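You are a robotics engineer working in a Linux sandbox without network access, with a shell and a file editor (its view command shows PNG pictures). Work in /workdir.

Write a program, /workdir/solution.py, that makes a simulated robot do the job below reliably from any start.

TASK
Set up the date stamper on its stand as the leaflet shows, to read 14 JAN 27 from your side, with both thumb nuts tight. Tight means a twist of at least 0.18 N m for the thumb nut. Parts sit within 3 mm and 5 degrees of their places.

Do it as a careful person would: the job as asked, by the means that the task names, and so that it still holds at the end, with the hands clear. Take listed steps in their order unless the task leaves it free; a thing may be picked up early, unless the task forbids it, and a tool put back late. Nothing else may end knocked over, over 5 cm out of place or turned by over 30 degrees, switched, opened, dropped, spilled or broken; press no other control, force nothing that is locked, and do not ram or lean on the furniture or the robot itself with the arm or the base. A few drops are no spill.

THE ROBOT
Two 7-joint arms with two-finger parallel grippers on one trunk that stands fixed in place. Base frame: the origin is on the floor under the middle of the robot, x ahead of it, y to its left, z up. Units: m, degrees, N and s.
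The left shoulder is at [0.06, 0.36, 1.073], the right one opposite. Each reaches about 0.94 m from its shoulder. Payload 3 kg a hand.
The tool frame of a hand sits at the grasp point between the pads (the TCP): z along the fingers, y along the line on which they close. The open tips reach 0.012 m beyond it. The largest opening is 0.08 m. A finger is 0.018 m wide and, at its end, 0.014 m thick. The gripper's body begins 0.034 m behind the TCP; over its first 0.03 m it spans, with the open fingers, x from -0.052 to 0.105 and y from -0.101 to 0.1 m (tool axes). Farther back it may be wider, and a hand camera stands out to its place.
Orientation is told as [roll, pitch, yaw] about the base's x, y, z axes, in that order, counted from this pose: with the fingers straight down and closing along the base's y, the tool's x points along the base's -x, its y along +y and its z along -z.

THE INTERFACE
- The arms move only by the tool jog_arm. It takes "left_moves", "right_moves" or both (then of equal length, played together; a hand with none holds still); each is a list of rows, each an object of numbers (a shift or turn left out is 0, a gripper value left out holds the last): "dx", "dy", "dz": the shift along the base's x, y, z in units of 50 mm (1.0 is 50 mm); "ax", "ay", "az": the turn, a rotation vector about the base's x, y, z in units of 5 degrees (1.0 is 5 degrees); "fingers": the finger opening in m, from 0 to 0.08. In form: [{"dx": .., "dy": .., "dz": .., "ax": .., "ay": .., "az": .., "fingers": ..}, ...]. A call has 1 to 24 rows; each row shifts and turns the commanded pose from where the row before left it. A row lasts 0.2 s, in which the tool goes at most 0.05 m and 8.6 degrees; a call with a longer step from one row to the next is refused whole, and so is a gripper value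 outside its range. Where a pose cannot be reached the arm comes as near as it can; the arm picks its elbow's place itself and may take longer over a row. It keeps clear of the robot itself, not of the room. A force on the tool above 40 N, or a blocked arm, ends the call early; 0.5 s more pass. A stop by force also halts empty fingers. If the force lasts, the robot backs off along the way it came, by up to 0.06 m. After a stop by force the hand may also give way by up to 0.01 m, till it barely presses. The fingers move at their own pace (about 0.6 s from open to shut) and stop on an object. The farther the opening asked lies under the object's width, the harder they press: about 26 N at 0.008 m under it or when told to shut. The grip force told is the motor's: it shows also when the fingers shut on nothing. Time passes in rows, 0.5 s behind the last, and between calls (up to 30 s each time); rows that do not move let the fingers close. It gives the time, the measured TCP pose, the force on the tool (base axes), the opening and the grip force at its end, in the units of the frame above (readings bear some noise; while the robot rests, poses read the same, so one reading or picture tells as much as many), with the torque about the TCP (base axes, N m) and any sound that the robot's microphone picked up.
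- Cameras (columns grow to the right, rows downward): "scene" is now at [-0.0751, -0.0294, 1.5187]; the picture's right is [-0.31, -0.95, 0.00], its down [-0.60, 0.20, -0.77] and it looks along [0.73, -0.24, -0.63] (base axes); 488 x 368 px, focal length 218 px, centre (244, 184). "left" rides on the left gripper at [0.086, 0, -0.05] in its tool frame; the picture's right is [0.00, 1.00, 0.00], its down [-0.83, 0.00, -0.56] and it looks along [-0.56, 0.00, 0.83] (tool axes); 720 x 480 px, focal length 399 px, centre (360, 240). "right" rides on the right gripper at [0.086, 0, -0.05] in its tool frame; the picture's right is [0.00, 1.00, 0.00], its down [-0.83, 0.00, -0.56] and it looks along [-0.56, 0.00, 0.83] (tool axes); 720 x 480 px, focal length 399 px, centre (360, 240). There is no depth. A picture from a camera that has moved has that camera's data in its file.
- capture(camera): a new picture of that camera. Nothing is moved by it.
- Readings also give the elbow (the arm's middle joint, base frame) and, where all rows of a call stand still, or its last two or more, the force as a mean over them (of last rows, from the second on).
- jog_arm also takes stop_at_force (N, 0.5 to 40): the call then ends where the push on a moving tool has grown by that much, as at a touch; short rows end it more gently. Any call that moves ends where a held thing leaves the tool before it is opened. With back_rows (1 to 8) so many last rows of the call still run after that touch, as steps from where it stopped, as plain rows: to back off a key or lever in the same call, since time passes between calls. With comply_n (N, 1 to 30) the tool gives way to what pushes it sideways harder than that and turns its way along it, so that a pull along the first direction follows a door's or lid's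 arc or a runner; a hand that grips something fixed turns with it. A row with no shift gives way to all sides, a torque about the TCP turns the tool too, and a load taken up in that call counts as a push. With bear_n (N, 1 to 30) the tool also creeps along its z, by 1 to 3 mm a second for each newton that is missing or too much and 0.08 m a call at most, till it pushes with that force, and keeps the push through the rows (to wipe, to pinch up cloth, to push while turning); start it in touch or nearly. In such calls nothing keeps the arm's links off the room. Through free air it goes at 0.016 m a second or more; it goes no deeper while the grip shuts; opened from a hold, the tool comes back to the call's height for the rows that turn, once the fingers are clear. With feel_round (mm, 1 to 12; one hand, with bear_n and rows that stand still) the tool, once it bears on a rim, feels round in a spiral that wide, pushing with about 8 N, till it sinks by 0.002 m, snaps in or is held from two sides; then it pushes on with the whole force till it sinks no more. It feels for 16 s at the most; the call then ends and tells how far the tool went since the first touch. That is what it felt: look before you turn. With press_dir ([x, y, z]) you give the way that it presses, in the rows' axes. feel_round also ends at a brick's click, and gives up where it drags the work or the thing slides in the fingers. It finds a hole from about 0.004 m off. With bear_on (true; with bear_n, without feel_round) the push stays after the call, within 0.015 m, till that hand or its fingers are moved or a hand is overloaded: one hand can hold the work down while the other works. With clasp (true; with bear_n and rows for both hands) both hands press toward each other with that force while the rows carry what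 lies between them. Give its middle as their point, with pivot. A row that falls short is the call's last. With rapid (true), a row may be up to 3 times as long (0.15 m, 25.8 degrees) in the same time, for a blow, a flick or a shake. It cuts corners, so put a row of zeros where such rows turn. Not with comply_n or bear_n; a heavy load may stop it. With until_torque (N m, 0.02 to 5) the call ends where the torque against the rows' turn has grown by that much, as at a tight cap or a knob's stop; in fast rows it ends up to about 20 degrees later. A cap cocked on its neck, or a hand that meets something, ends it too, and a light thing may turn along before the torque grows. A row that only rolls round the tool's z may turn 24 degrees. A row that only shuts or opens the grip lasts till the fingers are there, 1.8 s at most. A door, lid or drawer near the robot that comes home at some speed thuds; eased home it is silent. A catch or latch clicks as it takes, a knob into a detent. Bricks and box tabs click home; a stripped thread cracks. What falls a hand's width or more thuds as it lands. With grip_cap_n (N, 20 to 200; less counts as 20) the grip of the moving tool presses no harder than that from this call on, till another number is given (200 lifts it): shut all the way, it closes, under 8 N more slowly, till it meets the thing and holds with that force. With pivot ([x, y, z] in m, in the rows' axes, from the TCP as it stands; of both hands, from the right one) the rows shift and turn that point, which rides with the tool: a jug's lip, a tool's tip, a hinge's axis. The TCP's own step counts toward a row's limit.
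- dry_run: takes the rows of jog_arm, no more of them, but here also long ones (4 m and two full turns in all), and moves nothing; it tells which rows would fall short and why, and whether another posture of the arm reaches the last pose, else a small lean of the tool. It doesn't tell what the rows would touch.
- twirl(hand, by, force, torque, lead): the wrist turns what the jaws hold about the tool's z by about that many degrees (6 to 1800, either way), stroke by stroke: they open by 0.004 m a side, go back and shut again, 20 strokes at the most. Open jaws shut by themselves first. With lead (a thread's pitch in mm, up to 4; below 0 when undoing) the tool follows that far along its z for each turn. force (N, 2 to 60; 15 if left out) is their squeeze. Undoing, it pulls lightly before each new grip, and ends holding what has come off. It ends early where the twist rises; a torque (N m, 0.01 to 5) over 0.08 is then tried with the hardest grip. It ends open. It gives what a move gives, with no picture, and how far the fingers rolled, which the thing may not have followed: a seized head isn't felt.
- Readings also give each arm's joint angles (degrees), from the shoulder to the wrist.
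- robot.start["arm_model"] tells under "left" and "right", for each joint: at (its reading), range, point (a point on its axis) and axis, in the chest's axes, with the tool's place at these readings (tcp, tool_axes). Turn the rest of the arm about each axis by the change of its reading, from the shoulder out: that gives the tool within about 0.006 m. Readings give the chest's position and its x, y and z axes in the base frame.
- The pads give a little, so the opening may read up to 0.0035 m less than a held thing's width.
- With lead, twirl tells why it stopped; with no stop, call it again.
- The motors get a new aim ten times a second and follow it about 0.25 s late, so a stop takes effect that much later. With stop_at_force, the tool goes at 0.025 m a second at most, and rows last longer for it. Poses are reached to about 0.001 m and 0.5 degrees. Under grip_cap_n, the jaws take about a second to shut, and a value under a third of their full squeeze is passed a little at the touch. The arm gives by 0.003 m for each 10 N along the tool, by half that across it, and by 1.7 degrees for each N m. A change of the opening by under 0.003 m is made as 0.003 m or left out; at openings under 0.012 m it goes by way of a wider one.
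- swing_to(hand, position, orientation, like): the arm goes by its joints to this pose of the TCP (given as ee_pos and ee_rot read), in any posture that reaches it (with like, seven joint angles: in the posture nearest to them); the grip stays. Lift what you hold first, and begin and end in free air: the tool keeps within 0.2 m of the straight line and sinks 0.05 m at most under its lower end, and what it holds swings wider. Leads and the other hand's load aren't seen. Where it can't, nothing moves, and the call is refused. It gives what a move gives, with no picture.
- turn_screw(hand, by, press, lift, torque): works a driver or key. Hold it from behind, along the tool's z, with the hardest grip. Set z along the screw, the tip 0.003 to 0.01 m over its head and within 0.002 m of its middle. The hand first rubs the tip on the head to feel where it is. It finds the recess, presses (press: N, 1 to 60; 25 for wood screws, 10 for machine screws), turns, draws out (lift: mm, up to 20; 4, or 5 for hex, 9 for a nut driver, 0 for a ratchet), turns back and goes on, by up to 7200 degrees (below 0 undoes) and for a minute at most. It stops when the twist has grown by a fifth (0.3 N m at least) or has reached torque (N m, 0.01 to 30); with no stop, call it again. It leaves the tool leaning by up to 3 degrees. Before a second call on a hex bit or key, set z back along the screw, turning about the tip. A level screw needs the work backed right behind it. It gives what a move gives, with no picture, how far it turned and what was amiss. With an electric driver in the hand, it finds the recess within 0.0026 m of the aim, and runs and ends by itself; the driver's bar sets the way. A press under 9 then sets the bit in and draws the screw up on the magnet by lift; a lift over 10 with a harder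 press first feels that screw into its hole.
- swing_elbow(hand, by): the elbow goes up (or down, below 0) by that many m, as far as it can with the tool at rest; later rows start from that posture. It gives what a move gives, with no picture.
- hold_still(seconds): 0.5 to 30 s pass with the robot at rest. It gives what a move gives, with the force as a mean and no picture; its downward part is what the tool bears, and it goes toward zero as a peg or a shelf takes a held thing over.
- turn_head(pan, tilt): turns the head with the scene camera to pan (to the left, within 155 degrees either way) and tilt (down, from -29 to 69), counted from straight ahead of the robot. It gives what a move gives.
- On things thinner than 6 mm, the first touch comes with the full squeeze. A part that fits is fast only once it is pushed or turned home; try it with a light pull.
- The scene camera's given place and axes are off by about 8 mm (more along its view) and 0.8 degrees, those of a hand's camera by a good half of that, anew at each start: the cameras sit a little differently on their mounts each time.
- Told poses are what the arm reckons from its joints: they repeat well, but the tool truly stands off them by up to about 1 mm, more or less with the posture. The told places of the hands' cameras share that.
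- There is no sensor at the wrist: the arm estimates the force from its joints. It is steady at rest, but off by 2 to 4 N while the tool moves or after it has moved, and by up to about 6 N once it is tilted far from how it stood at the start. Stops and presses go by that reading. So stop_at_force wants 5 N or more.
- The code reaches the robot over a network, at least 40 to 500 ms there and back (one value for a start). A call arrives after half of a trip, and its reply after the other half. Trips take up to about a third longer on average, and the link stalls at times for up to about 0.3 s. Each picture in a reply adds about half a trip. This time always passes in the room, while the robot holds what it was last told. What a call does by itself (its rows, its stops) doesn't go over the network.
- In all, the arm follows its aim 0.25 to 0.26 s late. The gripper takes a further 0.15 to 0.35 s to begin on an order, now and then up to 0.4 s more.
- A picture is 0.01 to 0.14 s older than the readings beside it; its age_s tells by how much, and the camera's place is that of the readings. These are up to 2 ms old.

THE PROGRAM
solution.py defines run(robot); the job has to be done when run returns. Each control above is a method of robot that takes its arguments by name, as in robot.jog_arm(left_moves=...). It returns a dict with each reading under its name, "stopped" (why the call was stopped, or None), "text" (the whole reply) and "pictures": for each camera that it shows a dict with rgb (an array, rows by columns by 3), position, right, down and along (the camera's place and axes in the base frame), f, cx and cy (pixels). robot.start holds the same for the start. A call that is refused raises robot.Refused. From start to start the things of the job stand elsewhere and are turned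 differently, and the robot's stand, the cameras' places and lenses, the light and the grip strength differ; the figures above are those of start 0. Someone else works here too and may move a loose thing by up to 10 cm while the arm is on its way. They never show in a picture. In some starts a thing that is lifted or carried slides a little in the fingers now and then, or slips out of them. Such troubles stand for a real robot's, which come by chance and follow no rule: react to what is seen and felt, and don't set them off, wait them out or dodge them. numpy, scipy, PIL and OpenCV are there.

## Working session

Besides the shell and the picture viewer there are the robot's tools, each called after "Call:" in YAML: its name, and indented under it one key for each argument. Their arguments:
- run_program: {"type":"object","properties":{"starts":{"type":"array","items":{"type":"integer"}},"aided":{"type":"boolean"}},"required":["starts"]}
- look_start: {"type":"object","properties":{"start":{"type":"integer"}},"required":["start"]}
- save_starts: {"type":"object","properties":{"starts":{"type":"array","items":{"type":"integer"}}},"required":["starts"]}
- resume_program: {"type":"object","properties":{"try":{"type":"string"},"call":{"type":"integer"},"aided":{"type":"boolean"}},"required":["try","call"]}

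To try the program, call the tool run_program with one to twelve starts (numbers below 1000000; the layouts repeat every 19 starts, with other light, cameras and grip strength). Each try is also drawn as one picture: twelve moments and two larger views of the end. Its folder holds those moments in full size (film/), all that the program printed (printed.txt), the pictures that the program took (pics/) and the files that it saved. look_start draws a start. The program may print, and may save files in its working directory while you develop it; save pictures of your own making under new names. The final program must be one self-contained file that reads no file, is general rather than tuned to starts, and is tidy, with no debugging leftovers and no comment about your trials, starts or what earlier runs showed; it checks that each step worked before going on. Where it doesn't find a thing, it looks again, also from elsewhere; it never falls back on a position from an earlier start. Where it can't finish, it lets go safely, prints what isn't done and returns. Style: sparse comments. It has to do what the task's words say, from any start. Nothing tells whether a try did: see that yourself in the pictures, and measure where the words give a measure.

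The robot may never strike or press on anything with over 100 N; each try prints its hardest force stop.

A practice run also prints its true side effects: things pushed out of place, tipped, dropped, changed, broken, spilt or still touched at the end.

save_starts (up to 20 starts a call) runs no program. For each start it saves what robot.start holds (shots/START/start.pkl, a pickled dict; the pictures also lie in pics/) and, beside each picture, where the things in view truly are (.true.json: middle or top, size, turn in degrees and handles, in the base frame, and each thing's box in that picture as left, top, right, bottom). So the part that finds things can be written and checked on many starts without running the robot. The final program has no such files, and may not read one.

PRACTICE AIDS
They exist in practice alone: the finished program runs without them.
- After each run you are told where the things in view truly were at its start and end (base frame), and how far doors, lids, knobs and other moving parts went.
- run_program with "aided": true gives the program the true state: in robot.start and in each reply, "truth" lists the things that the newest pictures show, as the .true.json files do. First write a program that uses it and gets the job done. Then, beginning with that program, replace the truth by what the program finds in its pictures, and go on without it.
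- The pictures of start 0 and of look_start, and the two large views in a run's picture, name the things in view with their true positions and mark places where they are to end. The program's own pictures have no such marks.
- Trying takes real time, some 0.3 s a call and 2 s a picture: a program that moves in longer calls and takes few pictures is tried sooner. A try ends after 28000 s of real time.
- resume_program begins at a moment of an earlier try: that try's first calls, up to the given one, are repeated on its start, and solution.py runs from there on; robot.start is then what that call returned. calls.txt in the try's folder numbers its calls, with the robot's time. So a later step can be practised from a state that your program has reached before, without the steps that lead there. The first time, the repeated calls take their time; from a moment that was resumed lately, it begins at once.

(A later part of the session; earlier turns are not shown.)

```bash
cd /workdir/work; ls; wc -l src/*.py; cat build.py dbg.py; cat src/h_job.py
```

```text
ba.py
base.py
build.py
cal19.pkl
dbg.py
fing.py
fit12.pkl
fit13.pkl
fit16.pkl
fit17.pkl
fit2.pkl
fit4.pkl
layouts.txt
lib.py
measure.py
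scene0.pkl
scene12.pkl
scene13.pkl
scene16.pkl
scene17.pkl
scene2.pkl
scene4.pkl
scenes.png
show.py
src
t1.py
t2.py
t3.py
t4.py
t5.py
t6.py
t7.py
t8.py
u.py
v0.png
v1.png
v2.png
  177 src/a_geom.py
  104 src/b_parts.py
  173 src/c_fit.py
  155 src/d_find.py
  218 src/e_scene.py
  171 src/f_plan.py
  103 src/g_hand.py
  405 src/h_job.py
 1506 total
import glob,sys,re
s=''.join(open(f).read() for f in sorted(glob.glob('/workdir/work/src/*.py')))
if 'final' in sys.argv:
    s=''.join(l for l in s.splitlines(True) if '#dbg' not in l)
else:
    s+=open('/workdir/work/dbg.py').read()
    for extra in sys.argv[1:]: s+='\n\n'+open(extra).read()
compile(s,'solution.py','exec')
open('/workdir/solution.py','w').write(s); print(len(s.splitlines()),'lines')


import pickle as _pickle
np.set_printoptions(precision=2, suppress=True, linewidth=200)
_count = [0]


def log(*args):
    print(*[f'{a:.2f}' if isinstance(a, (float, np.floating)) else a for a in args], flush=True)


def keep(picture, hand):
    _pickle.dump(dict(pic=picture, p=hand.tool[:3, 3], R=hand.tool[:3, :3], w=hand.opening, mount=hand.mount.copy(), white=hand.white.copy(),
                      side=hand.side, truth=hand.reply.get('truth'), job=state()), open('v%03d.pkl' % _count[0], 'wb'))
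    _count[0] += 1


_job = []


def state():
    if not _job:
        return None
    j = _job[0]
    return dict(table=j.scene.table, front=j.scene.front, bodies={n: b.T.copy() for n, b in j.scene.bodies.items()}, held=j.held, load=j.load)


def dump(scene):
    _pickle.dump((scene.table, scene.front, {n: b.T for n, b in scene.bodies.items()}, scene.clutter), open('scene.pkl', 'wb'))
    log('table', scene.table * 1000, 'front', scene.front, *[f'{n} {b.score:.2f};' for n, b in scene.bodies.items()])


_init = Job.__init__


def _new(self, robot):
    _init(self, robot)
    _job[:] = [self]


Job.__init__ = _new
_log = log


def log(*args):
    _log(f'v{_count[0] - 1}', *args)


MAX_ROUNDS = 4


# ---------------------------------------------------------------- the job

# Places of the tool (x, y, z, pitch, yaw) from which the table is looked over.
SURVEY = [(0.6, -0.58, 0.96, 12, 0), (0.6, -0.33, 0.96, 12, 0), (0.6, -0.08, 0.96, 12, 0), (0.7, -0.2, 0.96, 0, 80),
          (0.74, -0.08, 0.98, 0, 0), (0.74, -0.33, 0.98, 0, 0), (0.74, -0.58, 0.98, 0, 0), (0.7, -0.38, 0.96, 0, -80)]
SECOND_SURVEY = [(0.66, -0.68, 0.94, 0, 0), (0.66, -0.46, 0.94, 0, 0), (0.66, -0.24, 0.94, 0, 0), (0.66, 0.0, 0.94, 0, 0),
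                 (0.68, -0.05, 0.96, 0, 100), (0.72, -0.25, 0.96, 0, 180), (0.72, -0.5, 0.96, 0, 180), (0.68, -0.55, 0.96, 0, -70)]
LEFT_SURVEY = [(0.58, 0.12, 0.97, 6, -60), (0.6, 0.04, 0.96, 12, 0), (0.64, 0.0, 0.96, 0, -40), (0.6, -0.06, 0.96, 0, -80),
               (0.56, -0.1, 0.96, 6, -10)]
NUT_GRIP, NUT_OPENING, PITCH = 17.5 * MM, 38 * MM, 1.0 * MM
TIGHT = 0.18
ROUNDS = 14


class Job:
    def __init__(self, robot):
        self.scene = Scene()
        self.right, self.left = Hand(robot, 'right'), Hand(robot, 'left')
        self.hand, self.held, self.load = self.right, None, None
        self.tight = set()

    # ------------------------------------------------------------ seeing

    def views_from(self, places):
        views = []
        for x, y, z, pitch, yaw in places:
            self.travel(pose((x, y, z), pitch=pitch, yaw=yaw) @ TOOL_DOWN, None if self.held else 0.08)
            views.append(self.hand.look())
            views[-1].held = [(KINDS[self.held].shape, self.load)] if self.held else []
        return views

    def seat_camera(self, views):
        pads = pad_edges(views)
        seat = seat_camera(pads)
        self.hand.mount[:], self.hand.white[:] = nudged(CAMERA_MOUNT, seat), table_colour(views, self.scene.table)
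        self.hand.calibrated = True
        log(self.hand.side, 'camera', seat, self.hand.white)  #dbg
        return pads, seat

    def first_survey(self):
        """Calibrates the right camera on its fingers and on the larger things, and finds everything."""
        scene, views = self.scene, self.views_from(SURVEY)
        pads, seat = self.seat_camera(views)
        sweep = Sweep(views, *WORKPLACE)
        for name in 'stand', 'board', 'frame', 'handle':
            scene.search(name, sweep, plainly=True)
        self.hand.mount[:] = calibrate(scene, views, pads, seat)
        scene.bodies.clear()
        scene.find_front(Sweep(views, *WORKPLACE))
        scene.take_stock(views)
        self.hand.mount[:] = calibrate(scene, views, pads, seat)

    def look_round(self):
        """Brings the picture of the table up to date, with the hands empty."""
        self.withdraw()
        if self.hand is self.left and self.held:
            self.set_down()
        self.use(self.right)
        if self.right.calibrated:
            self.scene.take_stock(self.views_from(SURVEY), self.held)
        else:
            self.first_survey()
        if self.held:
            self.set_down()
        if self.missing():
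            self.scene.take_stock(self.views_from(SECOND_SURVEY))
        dump(self.scene)  #dbg
        if self.missing():
            raise Surprise('not found: ' + ', '.join(self.missing()))

    def missing(self):
        return [name for name in ('stand', 'leaflet', *SEATS) if name not in self.scene.bodies]

    def look(self):
        """A picture, from which the pose of the held part in the fingers is corrected."""
        view = self.hand.look()
        if self.held:
            body, others = Body(KINDS[self.held], view.tool @ self.load), self.scene.solids(self.held)
            seen = fitted(body, [view], others, (1, 0.3, 0.05, 0.2, 0.5, 0.5), 1.0, view.tool)
            slid = fitted(body, [view], others, (4, 0.3, 4, 0.5, 10, 1), 4.0, view.tool)
            log('    held', seen.score, slid.score, (inverse(view.tool) @ slid.T - self.load)[:3, 3] / MM, angle_between(slid.T, body.T))  #dbg
            seen = slid if slid.score > seen.score + 0.05 else seen
            if seen.score < LIKELY:
                raise Surprise(f'the {self.held} has slipped in the fingers')
            self.load = inverse(view.tool) @ seen.T
            view.held = [(body.kind.shape, self.load)]
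        return view

    def sight(self, name, slack=3.0, askew=False):
        """Corrects a thing's pose from close by, and makes sure that it has stayed about where it was."""
        before = self.scene.bodies[name]
        if not self.scene.confirm(name, [self.look()], slack, askew=askew):
            self.scene.doubted.append(before.middle)
            raise Surprise(f'the {name} is not where it was')
        now = self.scene.bodies[name]
        if np.linalg.norm(now.middle - before.middle) > 8 * MM or name not in NUTS and angle_between(now.T, before.T) > 15:
            raise Surprise(f'the {name} has moved')

    # ------------------------------------------------------------ moving

    def load_points(self):
        return apply(self.load, KINDS[self.held].shape.skin) if self.held else np.zeros((0, 3))

    def travel(self, target, opening=None):
        """Goes up, across and down, no higher than the things on the way ask."""
        hand = self.hand
        relief = self.scene.relief(8 * MM, cautious=True)
        if np.linalg.norm((target - hand.aim)[:2, 3]) > 20 * MM:
            relief.z = np.maximum(relief.z, self.scene.table + (28 if self.held else 48) * MM)
        way = np.array([hand.aim, *hand.path(hand.aim, target, 6 * MM, 3)])
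        gaps = hand.gaps(way, max(hand.opening, opening or 0), [relief], self.load_points())[0]
        if gaps.min() > 8 * MM:
            return hand.move(target, opening)
        cruise = (way[:, 2, 3] - gaps).max() + 12 * MM
        if cruise > hand.aim[2, 3]:
            hand.move(shifted(hand.aim, UP * (cruise - hand.aim[2, 3])), step=0.03)
        hand.move(shifted(target, UP * max(0, cruise - target[2, 3])), opening)
        if cruise > target[2, 3]:
            hand.move(target, step=0.02)

    def withdraw(self):
        """Lets go of what is not carried, and rises clear of the table."""
        hand = self.hand
        if self.held and hand.opening < 4 * MM:
            self.held = None
        if not self.held and 4 * MM < hand.opening < 0.07:
            hand.grip(hand.opening + LEAST_GAP)
        hand.move(shifted(hand.tool, UP * max(0.88 - hand.tool[2, 3], 0)), step=0.02)

    def use(self, hand):
        """Parks the other arm, and has this one's camera ready."""
        if hand is not self.hand:
            self.travel(self.hand.home)
            self.hand = hand
        if hand is self.left and not hand.calibrated:
            self.seat_camera(self.views_from(LEFT_SURVEY))

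    def above(self, tool, name):
        """The tool raised till its fingers are well over the thing."""
        top = apply(self.scene.bodies[name].T, KINDS[name].shape.skin)[:, 2].max()
        return shifted(tool, UP * max(top + 28 * MM - tool[2, 3], 20 * MM))

    # ------------------------------------------------------------ handling

    def pick(self, name, move):
        hand, scene = self.hand, self.scene

        def tool():
            return scene.bodies[name].T @ move.grasp

        relief = scene.relief(4 * MM, name)
        opening = next((w for w in move.width + np.array([26, 20, 14]) * MM
                        if hand.gaps(tool()[None], w, [relief])[0, 0] > MM), move.width + 2 * LEAST_GAP)
        self.travel(self.above(tool(), name), opening)
        self.sight(name)
        hand.move(self.above(tool(), name))
        if hand.feel(tool()) > 2 * MM:
            raise Surprise(f'the hand met something on its way down to the {name}')
        self.sight(name)
        hand.move(tool())
        hand.grip(0)
        log('  grip', hand.opening / MM, hand.reply[hand.side + '_finger_force'], hand.force)  #dbg
        body = fitted(scene.bodies[name], [hand.look()], scene.solids(name), slack=2)
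        log('  in hand', body.score, (move.grasp @ inverse(hand.tool) @ body.T)[:3, 3] / MM, angle_between(body.T @ move.grasp, hand.tool))  #dbg
        if abs(hand.opening - move.width) > 4.5 * MM or body.score < LIKELY:
            raise Surprise(f'the fingers missed the {name}')
        del scene.bodies[name]
        self.held, self.load = name, inverse(hand.tool) @ body.T
        hand.move(shifted(hand.aim, 15 * MM * UP), step=8 * MM)
        self.look()

    def let_go(self, place):
        """Opens and rises, and sees whether the part has come to rest at that place."""
        hand, name = self.hand, self.held
        hand.grip(hand.opening + 2 * LEAST_GAP)
        self.held, self.scene.bodies[name] = None, Body(KINDS[name], place)
        hand.move(self.above(hand.aim, name), step=12 * MM)
        self.sight(name, askew=True)

    def put_down(self, tool, place):
        hand, shape = self.hand, KINDS[self.held].shape
        self.travel(shifted(tool, 18 * MM * UP))
        lowest = apply(tool, np.r_[self.load_points(), FINGER * (1, 0, 1)])[:, 2].min()
        if hand.feel(shifted(tool, (self.scene.table - lowest - 3 * MM) * UP)) > 14 * MM:
            raise Surprise(f'something is in the way of the {self.held}')
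        log('  down', (hand.tool - tool)[:3, 3] / MM, hand.force)  #dbg
        self.let_go(shifted(place, (apply(hand.tool @ self.load, shape.middle) - apply(place, shape.middle)) * (1, 1, 0)))

    def set_down(self):
        """Puts the held part on a free spot of the table, tilted as it is."""
        hand, scene, load = self.hand, self.scene, self.load_points()
        tools = []
        for spot in scene.free_spots(self.held, hand.tool[:3, 3], [hand.shoulder]):
            for yaw in range(0, 360, 15):
                points = apply(pose(yaw=yaw) @ hand.aim, load)
                tools.append(shifted(pose(yaw=yaw) @ hand.aim, np.r_[spot - points[:, :2].mean(0), scene.table - points[:, 2].min()]))
        tools = np.reshape(tools, (-1, 4, 4))
        gaps = hand.gaps(tools, hand.opening + 2 * LEAST_GAP, [scene.relief(m * MM, cautious=True) for m in (3, 12, 25)], load)
        costs = np.where(gaps[0] > -3 * MM, hand.strain(tools) + (gaps < -3 * MM).sum(0) + abs(hand.twist(tools)) / 200, np.inf)
        if not np.isfinite(costs).any():
            raise Surprise(f'there is no room to put the {self.held} down')
        self.put_down(tools[costs.argmin()], tools[costs.argmin()] @ self.load)

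    def insert(self, goal):
        """Brings the held part home, aiming by the camera and trying a little aside where it catches."""
        hand, scene, name = self.hand, self.scene, self.held
        base, entry = SEATS[name].base, SEATS[name].entry * MM
        depth, arc = 0, 0
        if name in NUTS:
            depth = THREAD_START
            start, arc = hand.free_arc(goal[:3, 3] + (depth + NUT_GRIP) * UP, NUT_OPENING, scene.relief(8 * MM, cautious=True))
            goal = pose(goal[:3, 3], yaw=heading((start @ self.load)[:, 0]))
        seat = inverse(scene.bodies[base].T) @ goal

        def tool(height, aside=(0, 0)):
            return shifted(scene.bodies[base].T @ seat, (*np.multiply(aside, MM), height)) @ inverse(self.load)

        self.travel(tool(entry + 15 * MM))
        self.sight(base)
        for aside in (0, 0), (0, 0), (0.7, 0), (-0.7, 0), (0, 0.7), (0, -0.7):
            hand.move(tool(entry + 3 * MM, aside), step=8 * MM)
            self.sight(base, slack=1.5)
            hand.move(tool(entry + 1.5 * MM, aside), step=8 * MM)
            hand.feel(tool(depth - 3.5 * MM, aside))
            log('  sunk', (hand.tool - tool(depth))[:3, 3] / MM, hand.force)  #dbg
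            if hand.tool[2, 3] - tool(depth)[2, 3] < 2 * MM:
                break
        else:
            raise Surprise(f'the {name} does not go home')
        if arc > 0:
            hand.grip(0)
            hand.play(sink(3 * MM) + roll(arc, 12) + [STILL])
        self.let_go(shifted(scene.bodies[base].T @ seat, (depth - PITCH * arc / 360) * UP))
        if not scene.sits(name):
            raise Surprise(f'the {name} does not sit right')

    def plan(self, name, goals, direct=True):
        """The next move for a part, of those that the robot confirms to be in reach."""
        for _ in range(8):
            move = plan_move(self.scene, name, goals, self.right, self.left, direct)
            if move is None:
                return None
            tool = self.scene.bodies[name].T @ move.grasp
            over, beyond = shifted(tool, 0.06 * UP), shifted(move.tool, 0.04 * UP)
            if not move.arm.reaches([over, tool]):
                move.arm.refused.append(tool)
            elif not move.arm.reaches([over, beyond, move.tool]):
                move.arm.refused.append(move.tool)
            else:
                return move
        return None

    def carry(self, name, move):
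        log(name.upper(), move.cost, move.arm.side, 'lean', 180 - tilt_of(self.scene.bodies[name].T @ move.grasp), 180 - tilt_of(move.tool), 'seat' if move.final else move.place[:3, 3])  #dbg
        self.use(move.arm)
        self.pick(name, move)
        if move.final:
            self.insert(move.place)
        else:
            self.put_down(move.tool, move.place)

    def prepare(self):
        """Moves those parts to a roomier place that the growing stamper would hem in."""
        for name in SEATS:
            future = copy.copy(self.scene)
            future.bodies = dict(self.scene.bodies)
            for earlier in itertools.takewhile(lambda part: part != name, SEATS):
                if not future.sits(earlier):
                    future.bodies[earlier] = Body(KINDS[earlier], future.goals(earlier)[0])
            if not self.scene.sits(name) and plan_move(future, name, future.goals(name), self.right, self.left) is None:
                move = self.plan(name, future.goals(name), direct=False)
                if move:
                    self.carry(name, move)

    def fit(self, name):
        for _ in range(6):
            if self.scene.sits(name):
                return
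            move = self.plan(name, self.scene.goals(name))
            if move is None:
                raise Surprise(f'there is no way to take the {name} to its place')
            self.carry(name, move)
        raise Surprise(f'the {name} is not in its place')

    # ------------------------------------------------------------ the nuts

    def straddle(self, name, descent=0.0):
        """Sets the open fingers round a nut on its stud; tells how far they can roll from there."""
        hand, scene = self.hand, self.scene
        point = scene.bodies[name].T[:3, 3] + NUT_GRIP * UP
        start, arc = hand.free_arc(point - descent * UP, NUT_OPENING, scene.relief(8 * MM, name, cautious=True))
        if arc < 30:
            raise Surprise(f'there is no room to turn the {name}')
        start = shifted(start, descent * UP)
        if np.linalg.norm((start - hand.aim)[:3, 3]) > 5 * MM or angle_between(start, hand.aim) > 5:
            self.travel(shifted(start, 22 * MM * UP), NUT_OPENING)
            self.sight('frame')
        if hand.feel(pose(scene.bodies[name].T[:3, 3] - point + NUT_GRIP * UP) @ start) > 2 * MM:
            raise Surprise(f'the hand met something on its way down to the {name}')
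        return arc

    def gauge(self, name, arc):
        """Finds a nut on its stud from both ends of a roll; tells its height over the handle's plate."""
        hand, scene = self.hand, self.scene
        views = [hand.look()]
        hand.play(roll(min(arc, 90)) + [STILL] * 2)
        views.append(hand.look())
        hand.play(roll(-min(arc, 90)))
        nut = max((fitted(Body(NUT, shifted(scene.bodies[name].T, z * MM * UP)), views, scene.solids(name),
                          (1.5, 1.5, 2, 0.02, 0.02, 0.02), 1.5) for z in (0, 2, -2, 4)), key=lambda body: body.score)
        if nut.score < LIKELY or not scene.confirm('frame', views, 1.5):
            raise Surprise(f'the {name} is not on its stud')
        scene.bodies[name] = nut
        plate = fitted(scene.bodies['handle'], views, scene.solids('handle'), (1, 1, 1, 0.3, 1, 0.5), 1.5)
        height = apply(inverse(plate.T), nut.T[:3, 3])[2] - HANDLE.shape.boxes[0, 2, 1]
        log('  gauge', nut.score, nut.T[:3, 3] / MM, 'over plate', height / MM, 'over seat', (nut.T - scene.goals(name)[0])[2, 3] / MM, 'plate', plate.score, tilt_of(plate.T), 'arc', arc)  #dbg
        return height

    def run_down(self, name):
        """Turns a nut down till it all but meets the plate; any farther would tip the handle while the other is off."""
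        hand, scene = self.hand, self.scene
        arc = self.straddle(name)
        for _ in range(6):
            descent = min(self.gauge(name, arc) - 0.5 * MM, 4.5 * MM)
            if descent < 0.4 * MM:
                return
            arc = self.straddle(name, descent)
            strokes = int(np.ceil(descent / PITCH * 360 / arc))
            for _ in range(strokes):
                angle = descent / PITCH * 360 / strokes
                hand.play([{'fingers': 0.0}] + sink(3 * MM + descent / strokes) + roll(angle) + [STILL] + sink(-3 * MM)
                          + [{'fingers': NUT_OPENING}] + roll(-angle))
            scene.bodies[name].T = shifted(scene.bodies[name].T, -descent * UP)
        raise Surprise(f'the {name} does not run down')

    def tighten(self, name):
        """Turns a nut, bearing down so that the frame stays in its cradles, until it holds against the full grip."""
        hand = self.hand
        arc = self.straddle(name)
        self.gauge(name, arc)
        angle = min(self.straddle(name), 45)
        for stroke in range(24):
            idle = hand.torque
            hand.play([{'fingers': 0.0}] + sink(6 * MM))
            if abs(hand.opening - 26 * MM) > 4.5 * MM:
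                raise Surprise(f'the fingers missed the {name}')
            height, ts = hand.tool[2, 3], [idle, hand.torque]
            for _ in range(3):
                hand.play(roll(angle / 3, 4) + [STILL])
                ts.append(hand.torque)
                ts.append(wrap(heading(hand.tool[:, 0]) - heading(hand.aim[:, 0])))
            sunk = height - hand.tool[2, 3]
            log('  stroke', stroke, np.array(ts), 'sunk', sunk / MM, hand.force)  #dbg
            hand.play(sink(-6 * MM) + [{'fingers': NUT_OPENING}] + roll(-angle))
            if sunk > 1.8 * MM:
                self.tight.add(name)
                return
        raise Surprise(f'the {name} does not get tight')

    # ------------------------------------------------------------ the whole

    def inspect(self):
        scene = self.scene
        x, y, _ = scene.bodies['stand'].middle
        views = self.views_from([(x - 0.04, y + side * 0.04, scene.table + 0.17, 0, side * 35) for side in (-1, 1)])
        for name in 'stand', 'frame', 'handle', *NUTS:
            if not scene.confirm(name, views, askew=name in SEATS) or name in SEATS and not scene.sits(name):
                raise Surprise(f'the {name} has left its place')

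    def assemble(self):
        self.prepare()
        for name in SEATS:
            self.fit(name)
            if name in NUTS:
                self.use(self.right)
                self.run_down(name)
        for name in NUTS[1], NUTS[0], NUTS[1]:
            self.tighten(name)
        self.inspect()

    def leave(self):
        """Puts down what is still held, and parks the arm."""
        for step in self.withdraw, lambda: self.held and self.set_down(), self.withdraw, lambda: self.travel(self.hand.home):
            with contextlib.suppress(Surprise):
                step()


def run(robot):
    job = Job(robot)
    job.left.move(job.left.home)
    for _ in range(ROUNDS):
        try:
            job.look_round()
            job.assemble()
            break
        except (Surprise, robot.Refused) as surprise:
            print('Looking again:', surprise)
            log('SURPRISE', surprise)  #dbg
            if _ >= MAX_ROUNDS: break  #dbg
    job.leave()
    undone = [f'the {name} is not seated' for name in SEATS if not job.scene.sits(name)]
    undone += [f'the {name} is not tight' for name in NUTS if name not in job.tight]
    print('Not done: ' + '; '.join(undone) if undone else 'The stamper is set up, and both nuts are tight.')
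```

```bash
cd /workdir/work; cat src/a_geom.py src/b_parts.py src/g_hand.py
```

```text
"""Assembles the date stamper on its stand so that it reads 14 JAN 27 from the robot's side."""
import collections
import contextlib
import copy
import functools
import itertools

import cv2
import numpy as np
from scipy import ndimage
from scipy.spatial.transform import Rotation

MM = 0.001
UP = np.array([0.0, 0.0, 1.0])


# ---------------------------------------------------------------- poses

def turn(roll=0.0, pitch=0.0, yaw=0.0):
    a, b, c = np.radians([roll, pitch, yaw])
    ca, sa, cb, sb, cc, sc = np.cos(a), np.sin(a), np.cos(b), np.sin(b), np.cos(c), np.sin(c)
    return np.array([[cc * cb, cc * sb * sa - sc * ca, cc * sb * ca + sc * sa],
                     [sc * cb, sc * sb * sa + cc * ca, sc * sb * ca - cc * sa],
                     [-sb, cb * sa, cb * ca]])


def pose(p=(0, 0, 0), roll=0.0, pitch=0.0, yaw=0.0):
    T = np.eye(4)
    T[:3, :3], T[:3, 3] = turn(roll, pitch, yaw), p
    return T


def inverse(T):
    out = np.eye(4)
    out[:3, :3], out[:3, 3] = T[:3, :3].T, -T[:3, :3].T @ T[:3, 3]
    return out


def apply(T, points):
    return np.asarray(points) @ T[:3, :3].T + T[:3, 3]


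def shifted(T, by):
    out = T.copy()
    out[:3, 3] += by
    return out


def nudged(T, x, about=(0, 0, 0)):
    """T shifted by x[:3] mm and turned by x[3:] degrees about its own point `about`."""
    out = np.eye(4)
    out[:3, :3] = turn(*x[3:6]) @ T[:3, :3]
    out[:3, 3] = apply(T, about) + np.asarray(x[:3]) * MM - out[:3, :3] @ about
    return out


def wrap(angle, period=360.0):
    return (angle + period / 2) % period - period / 2


def heading(v):
    return np.degrees(np.arctan2(v[1], v[0]))


def tilt_of(T):
    return np.degrees(np.arccos(np.clip(T[2, 2], -1, 1)))


def angle_between(A, B):
    return np.degrees(np.arccos(np.clip((np.trace(A[:3, :3].T @ B[:3, :3]) - 1) / 2, -1, 1)))


def unit(v):
    return v / np.maximum(np.linalg.norm(v, axis=-1, keepdims=True), 1e-12)


# ---------------------------------------------------------------- shapes

def spread(a, b, step, ends=False):
    n = max(2, int(round(np.linalg.norm(np.subtract(b, a)) / step + 0.123)))
    s = np.linspace(0, 1, n + 1) if ends else (np.arange(n) + 0.5) / n
    return np.asarray(a) + np.multiply.outer(s, np.subtract(b, a))


class Shape:
    """Boxes (x0, x1, y0, y1, z0, z1), turned solids (x, y, [(r, z), ...]) and marks on them, given in mm."""

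    def __init__(self, boxes=(), lathes=(), rings=(), lines=(), step=2.0, plain=()):
        self.boxes = np.array([*boxes, *plain], float).reshape(-1, 3, 2) * MM
        self.cones = np.array([(x, y, *a, *b) for x, y, outline in lathes
                               for a, b in zip(outline, outline[1:])], float).reshape(-1, 6) * MM
        step *= MM
        edges = [self._box_edges(box, step) for box in self.boxes[:len(boxes)]]
        for a, b in np.array(lines, float).reshape(-1, 2, 3) * MM:
            points = spread(a, b, step)
            edges.append(np.c_[points, np.tile(unit(b - a), (len(points), 1))])
        for x, y, z, r in np.array(rings, float).reshape(-1, 4) * MM:
            a = spread(0, 2 * np.pi, min(0.35, step / r))
            c, s = np.cos(a), np.sin(a)
            edges.append(np.c_[x + r * c, y + r * s, z + 0 * a, -s, c, 0 * a])
        self.edges = np.vstack(edges + [np.zeros((0, 6))])
        self.flanks = np.array([(x, y, *rz, (r0 - r1) / (z1 - z0)) for x, y, r0, z0, r1, z1 in self.cones
                                for rz in spread((r0, z0), (r1, z1), step)]).reshape(-1, 5)
        self.planes = np.array([self._box_planes(b) for b in self.boxes] + [self._cone_planes(c) for c in self.cones])
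        self.skin = self.surface(5 * MM)
        self.middle = (self.skin.min(0) + self.skin.max(0)) / 2
        self.radius = np.linalg.norm(self.skin - self.middle, axis=1).max()

    def _box_edges(self, box, step):
        found = []
        for axis, i, j in itertools.product(range(3), (0, 1), (0, 1)):
            u, v = (axis + 1) % 3, (axis + 2) % 3
            ends = np.zeros((2, 3))
            ends[:, axis], ends[:, u], ends[:, v] = box[axis], box[u, i], box[v, j]
            points = spread(*ends, step)
            filled = 0
            for du, dv in itertools.product((-0.2 * MM, 0.2 * MM), repeat=2):
                q = (points + du * np.eye(3)[u] + dv * np.eye(3)[v])[:, None]
                filled = filled + ((q > self.boxes[..., 0]) & (q < self.boxes[..., 1])).all(2).any(1)
            points = points[filled % 2 == 1]
            found.append(np.c_[points, np.tile(np.eye(3)[axis], (len(points), 1))])
        return np.vstack(found)

    @staticmethod
    def _box_planes(box):
        planes = np.r_[np.c_[-np.eye(3), box[:, 0]], np.c_[np.eye(3), -box[:, 1]]]
        return np.r_[planes, planes]

    @staticmethod
    def _cone_planes(cone):
        x, y, r0, z0, r1, z1 = cone
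        a = np.arange(10) * np.pi / 5
        slope = 0.94 * (r0 - r1) / (z1 - z0)
        sides = np.c_[np.cos(a), np.sin(a), slope + 0 * a, -np.cos(a) * x - np.sin(a) * y - 0.94 * r0 - slope * z0]
        return np.r_[sides, [[0, 0, -1, z0], [0, 0, 1, -z1]]]

    def surface(self, step):
        points = []
        for box in self.boxes:
            grid = np.stack(np.meshgrid(*[spread(a, b, step, ends=True) for a, b in box]), -1).reshape(-1, 3)
            points.append(grid[np.isclose(grid[..., None], box).any((1, 2))])
        for x, y, r0, z0, r1, z1 in self.cones:
            corners = (0, z0), (r0, z0), (r1, z1), (0, z1)
            for r, z in np.vstack([spread(a, b, step, ends=True) for a, b in zip(corners, corners[1:])]):
                a = spread(0, 2 * np.pi, step / max(r, step))
                points.append(np.c_[x + r * np.cos(a), y + r * np.sin(a), z + 0 * a])
        return np.vstack(points)

    def cloud(self):
        return self.surface(1.4 * MM)

    def outline(self, eye):
        """Points and directions of all edges, with the turned solids' contours as seen from eye."""
        x, y, r, z, slope = self.flanks.T
        cosine = (r + slope * (z - eye[2])) / np.maximum(np.hypot(eye[0] - x, eye[1] - y), 1e-6)
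        parts = [self.edges]
        for side in (-1, 1):
            a = np.arctan2(eye[1] - y, eye[0] - x) + side * np.arccos(np.clip(cosine, -1, 1))
            points = np.c_[x + r * np.cos(a), y + r * np.sin(a), z]
            along = unit(np.cross(np.c_[np.cos(a), np.sin(a), slope], points - eye))
            parts.append(np.c_[points, along][abs(cosine) < 1])
        return np.vstack(parts)

    def hides(self, points, eye):
        """Which of the points this shape hides from eye, both in its own frame."""
        at_point = np.einsum('spk,nk->nsp', self.planes[..., :3], points, optimize=True) + self.planes[..., 3] + 0.06 * MM
        at_eye = self.planes[..., :3] @ eye + self.planes[..., 3] + 0.06 * MM
        cross = at_point / (at_point - at_eye + 1e-15)
        enter = np.where(at_point > 0, np.where(at_eye > 0, 2.0, cross), 0.0).max(2)
        leave = np.where(at_eye > 0, cross, 1.0).min(2)
        return (enter < leave).any(1)

    def distance(self, points):
        """Rough distance of points, given in the shape's frame, from it."""
        return (np.einsum('spk,nk->nsp', self.planes[..., :3], points, optimize=True) + self.planes[..., 3]).max(2).min(1)



# ---------------------------------------------------------------- the things (sizes in mm, origin under the middle)

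# Hue in degrees, saturation and brightness beside the table's, each as (from, to).
COLOURS = dict(red=((-14, 10), (0.15, 1), (0.1, 9)), orange=((13, 30), (0.22, 1), (0.1, 9)),
               blue=((-160, -120), (0.11, 1), (0.1, 9)), green=((85, 170), (0.08, 1), (0.08, 9)),
               brass=((37, 58), (0.17, 1), (0.06, 9)), wood=((22, 40), (0.08, 0.27), (0.2, 9)),
               black=((-999, 999), (-1, 0.1), (-1, 0.42)), dark=((-999, 999), (-1, 0.1), (-1, 0.62)),
               grey=((-999, 999), (-1, 0.08), (0.4, 9)))

LETTERING = """
...+##+...+####+.. ......+++..+++++..++++.+#+.. ..+###++.+#######+
..+####...#####+.. .....+###..#####+.+###+###.. .#######++#######+
.+#####..+#####+.. .....+###.+#####+.+###+###.. +#######++#######+
.+#####..+#####+.. .....+###.+#####+.+###+###.. +###+####....+###+
..+####..######+.. .....+###.+#####+.+#######.. +###+####....####.
...+###.+######+.. .....+###.+######.+#######.. +###+###+...+###+.
...+###.+##+###+.. .....+###.+##+###.+#######.. .++++###+...+###+.
...+###++##+###+.. .....+###.+##+###.+#######.. ....+###+...####..
...+###+###+###+.. .+##++###+###+###++#######.. ...+###+...+###+..
...+###+###+###+.. .+##++###+###+###++#######.. ..+###+....+###...
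...+###+###+####.. .+##++###+###+###++#######.. ..####.....####...
...+############+. .+##++###+#######++#######.. .+###+....+###+...
...+############+. .+#######+#######++##+####.. .####+++..+###+...
...+###+++++###+.. .+######++###++##++##++###.. +#######+.+###+...
...+###.....###+.. ..+#####.+###.+##++##++###.. +########.####....
...+##+.....+#++.. ...++++...+++..+++++++.+++.. +#######+.+##+....
...+###++######+.. ...######++#####++#####+.... ..+###+....+###+..
..+####+#######+.. ..+######+######++######+... .+######..+######.
.+#####+#######+.. ..+######+######++#######... .#######++#######+
.+#####+###++++... ..+###++++###++..+###+###... +###+###++###+###+
..+####+####+++... ..+###+...###+...+##++###... +###.+###+##+.+#+.
...+###+#######+.. ..+###++++###+...+###+###... +###.+###+###.....
...+###+#######+.. ..+######+#####+++######+... .++++###++######+.
...+###+###+####.. ..+######+######++######+... ....+###++#######.
...+###++++++###.. ..+####+++######++###+###... ...+###+.+#######+
...+###++++++###+. ..+###+...###++..+###+###+.. ...###+..+##++###+
...+###+###++###+. ..+###....###+...+###+###+.. ..+###...+##+.###+
...+###+###++###.. ..+###....###+...+###+###+.. .+###+...+##+.###+
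...+###+########.. ..+###....####++++###+###+.. .####+++++###+###+
...+###+#######+.. ..+###+...######++#######... +#######++#######.
...+###++######+.. ...###....######++######+... +#######+.+#####+.
...++++..++#++.... ...+#+....++#+++++++++++.... .+++++++...+++++..
"""


class Kind:
    """A sort of thing: its shape, where it bears its colour, and how it can rest (roll, pitch, period of its yaw)."""

    def __init__(self, shape, colour, rests=((0, 0, 180),), painted=None, word=None):
        self.shape, self.colour, self.ink = shape, colour, None
        self.rests = []
        for roll, pitch, period in rests:
            rest = pose(roll=roll, pitch=pitch)
            self.rests.append((shifted(rest, -UP * apply(rest, shape.skin)[:, 2].min()), period))
        painted = painted or shape
        skin = painted.skin[np.linspace(0, len(painted.skin) - 1, 60).astype(int)]
        self.paint = skin + 1.5 * MM * unit(painted.middle - skin)
        if word is not None:
            rows = LETTERING.split()[word % 3::3][16 * (word // 3):][:16]
            ink = np.array([['.+#'.index(c) for c in row] for row in rows])
            row, column = np.indices(ink.shape).reshape(2, -1) + 0.5
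            self.ink = ink.ravel()
            self.letters = np.c_[column - ink.shape[1] / 2, len(ink) / 2 - row, 31 + 0 * row] * MM


def both_ends(boxes):
    return [*boxes, *[(-b[1], -b[0], *b[2:]) for b in boxes]]


def border(x0, x1, y0, y1):
    corners = [(x0, y0, 0), (x1, y0, 0), (x1, y1, 0), (x0, y1, 0)]
    return list(zip(corners, corners[1:] + corners[:1]))


def type_block(half, colour, word):
    shape = Shape([(-half, half, -10.35, 10.35, 18.3, 31), (2 - half, half - 2, -7.87, 7.87, 2.3, 18.3)], step=1.5,
                  plain=[(2.7 - half, half - 2.7, -7.2, 7.2, 0, 2.3)])
    return Kind(shape, colour, [(0, 0, 180), (81, 0, 360), (0, 83, 360), (180, 0, 180)],
                Shape(plain=[(1 - half, half - 1, -9, 9, 8, 27)]), word)


STUDS = (-60, 60)
KNOB = (0, 0, [(10.7, 5.6), (7.9, 12), (7.9, 21.8), (15.2, 32.8), (15.9, 46), (14.5, 50.4), (8, 53.7)])

STAND = Kind(Shape([(-94.4, 94.4, -39.65, 39.65, 4.5, 21.1)] + both_ends(
    [(52.5, 81.8, -25.9, 25.9, 21.1, 29), (52.5, 81.8, 21.85, 25.9, 29, 35), (52.5, 81.8, -25.9, -21.85, 29, 35),
     (76.7, 81.8, -21.85, 21.85, 29, 35)]), plain=[(-85, 85, -30, 30, 0, 4.5)], step=3), 'dark')
FRAME = Kind(Shape([(-75, 75, 8.35, 20, 0, 14), (-75, 75, -20, -8.35, 0, 14)] + both_ends(
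    [(13.9, 20.1, -8.35, 8.35, 0, 14), (38.9, 75, -8.35, 8.35, 0, 14)]), [(x, 0, [(2.9, 14), (2.9, 44)]) for x in STUDS]),
    'grey', [(0, 0, 180), (90, 0, 360), (120, 0, 360)], Shape(plain=[(-75, 75, 12, 20, 6, 14), (-75, 75, -20, -12, 6, 14)]))
HANDLE = Kind(Shape([(-75, 75, -14, 14, 0, 5.6)], [KNOB], [(x, 0, 5.6, 3.35) for x in STUDS]),
              'wood', [(0, 0, 180), (87, 0, 360)], Shape(lathes=[KNOB]))
NUT = Kind(Shape([], [(0, 0, [(13, 4.3), (13, 12.4)]), (0, 0, [(6, 0), (6, 4.3)])],
                 [(0, 0, 12.4, 12.8), (0, 0, 4.3, 12.8), (0, 0, 12.4, 3.5), (0, 0, 0, 3.5)], step=1.5),
           'brass', [(0, 0, 1), (180, 0, 1), (90, 0, 360)])
DAY, MONTH, YEAR = type_block(10.82, 'red', 0), type_block(15.35, 'blue', 1), type_block(10.82, 'black', 2)
SPARES = [type_block(10.82, 'orange', 3), type_block(15.35, 'green', 4), type_block(10.82, 'grey', 5)]
BOARD = Kind(Shape([(-85, 85, -57.5, 57.5, 0, 8)], step=5), 'wood')
LEAFLET = Kind(Shape(plain=[(-210, 210, 0, 300, -8, 0)], step=6, lines=[
    *border(-210, 210, 0, 300), *border(-201, 201, 8, 94), *border(19, 181, 11.5, 80), *border(35, 165, 28, 63)]),
    'dark', [(60.65, 0, 360)], Shape(plain=[(20, 180, 14, 24, 0, 0), (20, 180, 68, 78, 0, 0)]))
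PAD = Shape(plain=[(-9, 9, -1, 14, -6, 11.5), (-12, 12, 9, 30, -36, -4), (-14, 14, 20, 45, -60, -22)])


# ---------------------------------------------------------------- moving and looking

STILL = {'dx': 0.0}


class Surprise(Exception):
    """Things are not as they were believed to be."""


class Hand(Arm):
    """An arm at work. `tool` is its measured pose, `aim` the commanded one."""

    def __init__(self, robot, side):
        super().__init__(side)
        self.robot = robot
        self.mount, self.white, self.calibrated = CAMERA_MOUNT.copy(), np.ones(3, np.float32), False
        self.home = pose((0.45, 0.45 * self.sign, 1.06)) @ TOOL_DOWN
        self.note(robot.start)
        self.aim = self.tool

    def note(self, reply):
        self.tool = pose(reply[self.side + '_ee_pos'], *reply[self.side + '_ee_rot']) @ TOOL_DOWN
        self.opening = reply[self.side + '_grip_width']
        self.torque = reply[self.side + '_wrist_torque'][2]
        self.stopped = reply.get('stopped')
        self.reply, self.force = reply, np.array(reply[self.side + '_force'])  #dbg

    def rows(self, poses):
        steps = [np.r_[(b - a)[:3, 3] / 0.05, Rotation.from_matrix(b[:3, :3] @ a[:3, :3].T).as_rotvec(degrees=True) / 5]
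                 for a, b in zip([self.aim, *poses], poses)]
        return [dict(zip(('dx', 'dy', 'dz', 'ax', 'ay', 'az'), map(float, step))) for step in steps]

    def jog(self, rows, **options):
        """Plays the rows, and tells whether they ran to their end."""
        for k in range(0, len(rows), 24):
            self.note(self.robot.jog_arm(**{self.side + '_moves': rows[k:k + 24]}, **options))
            if self.stopped:
                if 'as much as was asked' not in self.stopped: log('  STOPPED:', self.stopped, self.tool[:3, 3] / MM, self.force)  #dbg
                self.aim = self.tool
                return False
        for row in rows:
            self.aim = shifted(self.aim, [0.05 * row.get(key, 0) for key in ('dx', 'dy', 'dz')])
            spin = Rotation.from_rotvec([5 * row.get(key, 0) for key in ('ax', 'ay', 'az')], degrees=True)
            self.aim[:3, :3] = spin.as_matrix() @ self.aim[:3, :3]
        return True

    def play(self, rows):
        if not self.jog(rows):
            raise Surprise(f'the arm was stopped ({self.stopped})')

    def move(self, target, opening=None, step=0.045):
        """Goes through free air and comes to rest."""
        for _ in range(2):
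            rows = self.rows(self.path(self.aim, target, step)) + [STILL] * 2
            if opening is not None:
                rows[0]['fingers'] = float(opening)
            self.play(rows)
            miss = (self.tool - target)[:3, 3]
            if np.linalg.norm(miss) < 1.5 * MM and angle_between(target, self.tool) < 1:
                self.aim = shifted(target, 0.3 * miss)
                return
            log('  short by', miss / MM, angle_between(target, self.tool), self.reply[self.side + '_joint angles'], self.reply['text'][-200:] if np.linalg.norm(miss) > 4 * MM else '')  #dbg
            self.aim = self.tool
        if np.linalg.norm(miss) > 3 * MM or angle_between(target, self.tool) > 2:
            self.refused.append(target)
            raise Surprise('the arm fell short')

    def feel(self, target):
        """Goes on slowly, and stops where it is held up twice running."""
        for _ in range(2):
            if self.jog(self.rows(self.path(self.aim, target, 4 * MM)), stop_at_force=7):
                break
            if np.linalg.norm((target - self.tool)[:3, 3]) < 5 * MM:
                break
        return np.linalg.norm((target - self.tool)[:3, 3])

    def grip(self, opening):
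        """Takes any push off the tool, then moves the fingers."""
        relax = self.rows(self.path(self.aim, self.tool)) if np.linalg.norm((self.aim - self.tool)[:3, 3]) > MM else []
        self.jog(relax + [{'fingers': float(opening)}, STILL, STILL])

    def reaches(self, poses):
        way = [T for a, b in zip([self.aim, *poses], poses) for T in self.path(a, b, 0.25, 50)]
        text = self.robot.dry_run(**{self.side + '_moves': self.rows(way)[:24]})['text']
        if 'fall short' in text: log('  dry run', text[:300])  #dbg
        return 'fall short' not in text

    def look(self):
        picture = self.robot.capture(camera=self.side)['pictures'][self.side]
        keep(picture, self)  #dbg
        return View(picture, self.tool, self.opening, self.mount, self.white)


def sink(depth):
    return [{'dz': -float(depth) / 0.05}, STILL]


def roll(angle, step=22.5):
    """Rows that turn the upright tool clockwise."""
    count = int(np.ceil(abs(angle) / step))
    return [{'az': -float(angle) / count / 5}] * count
```

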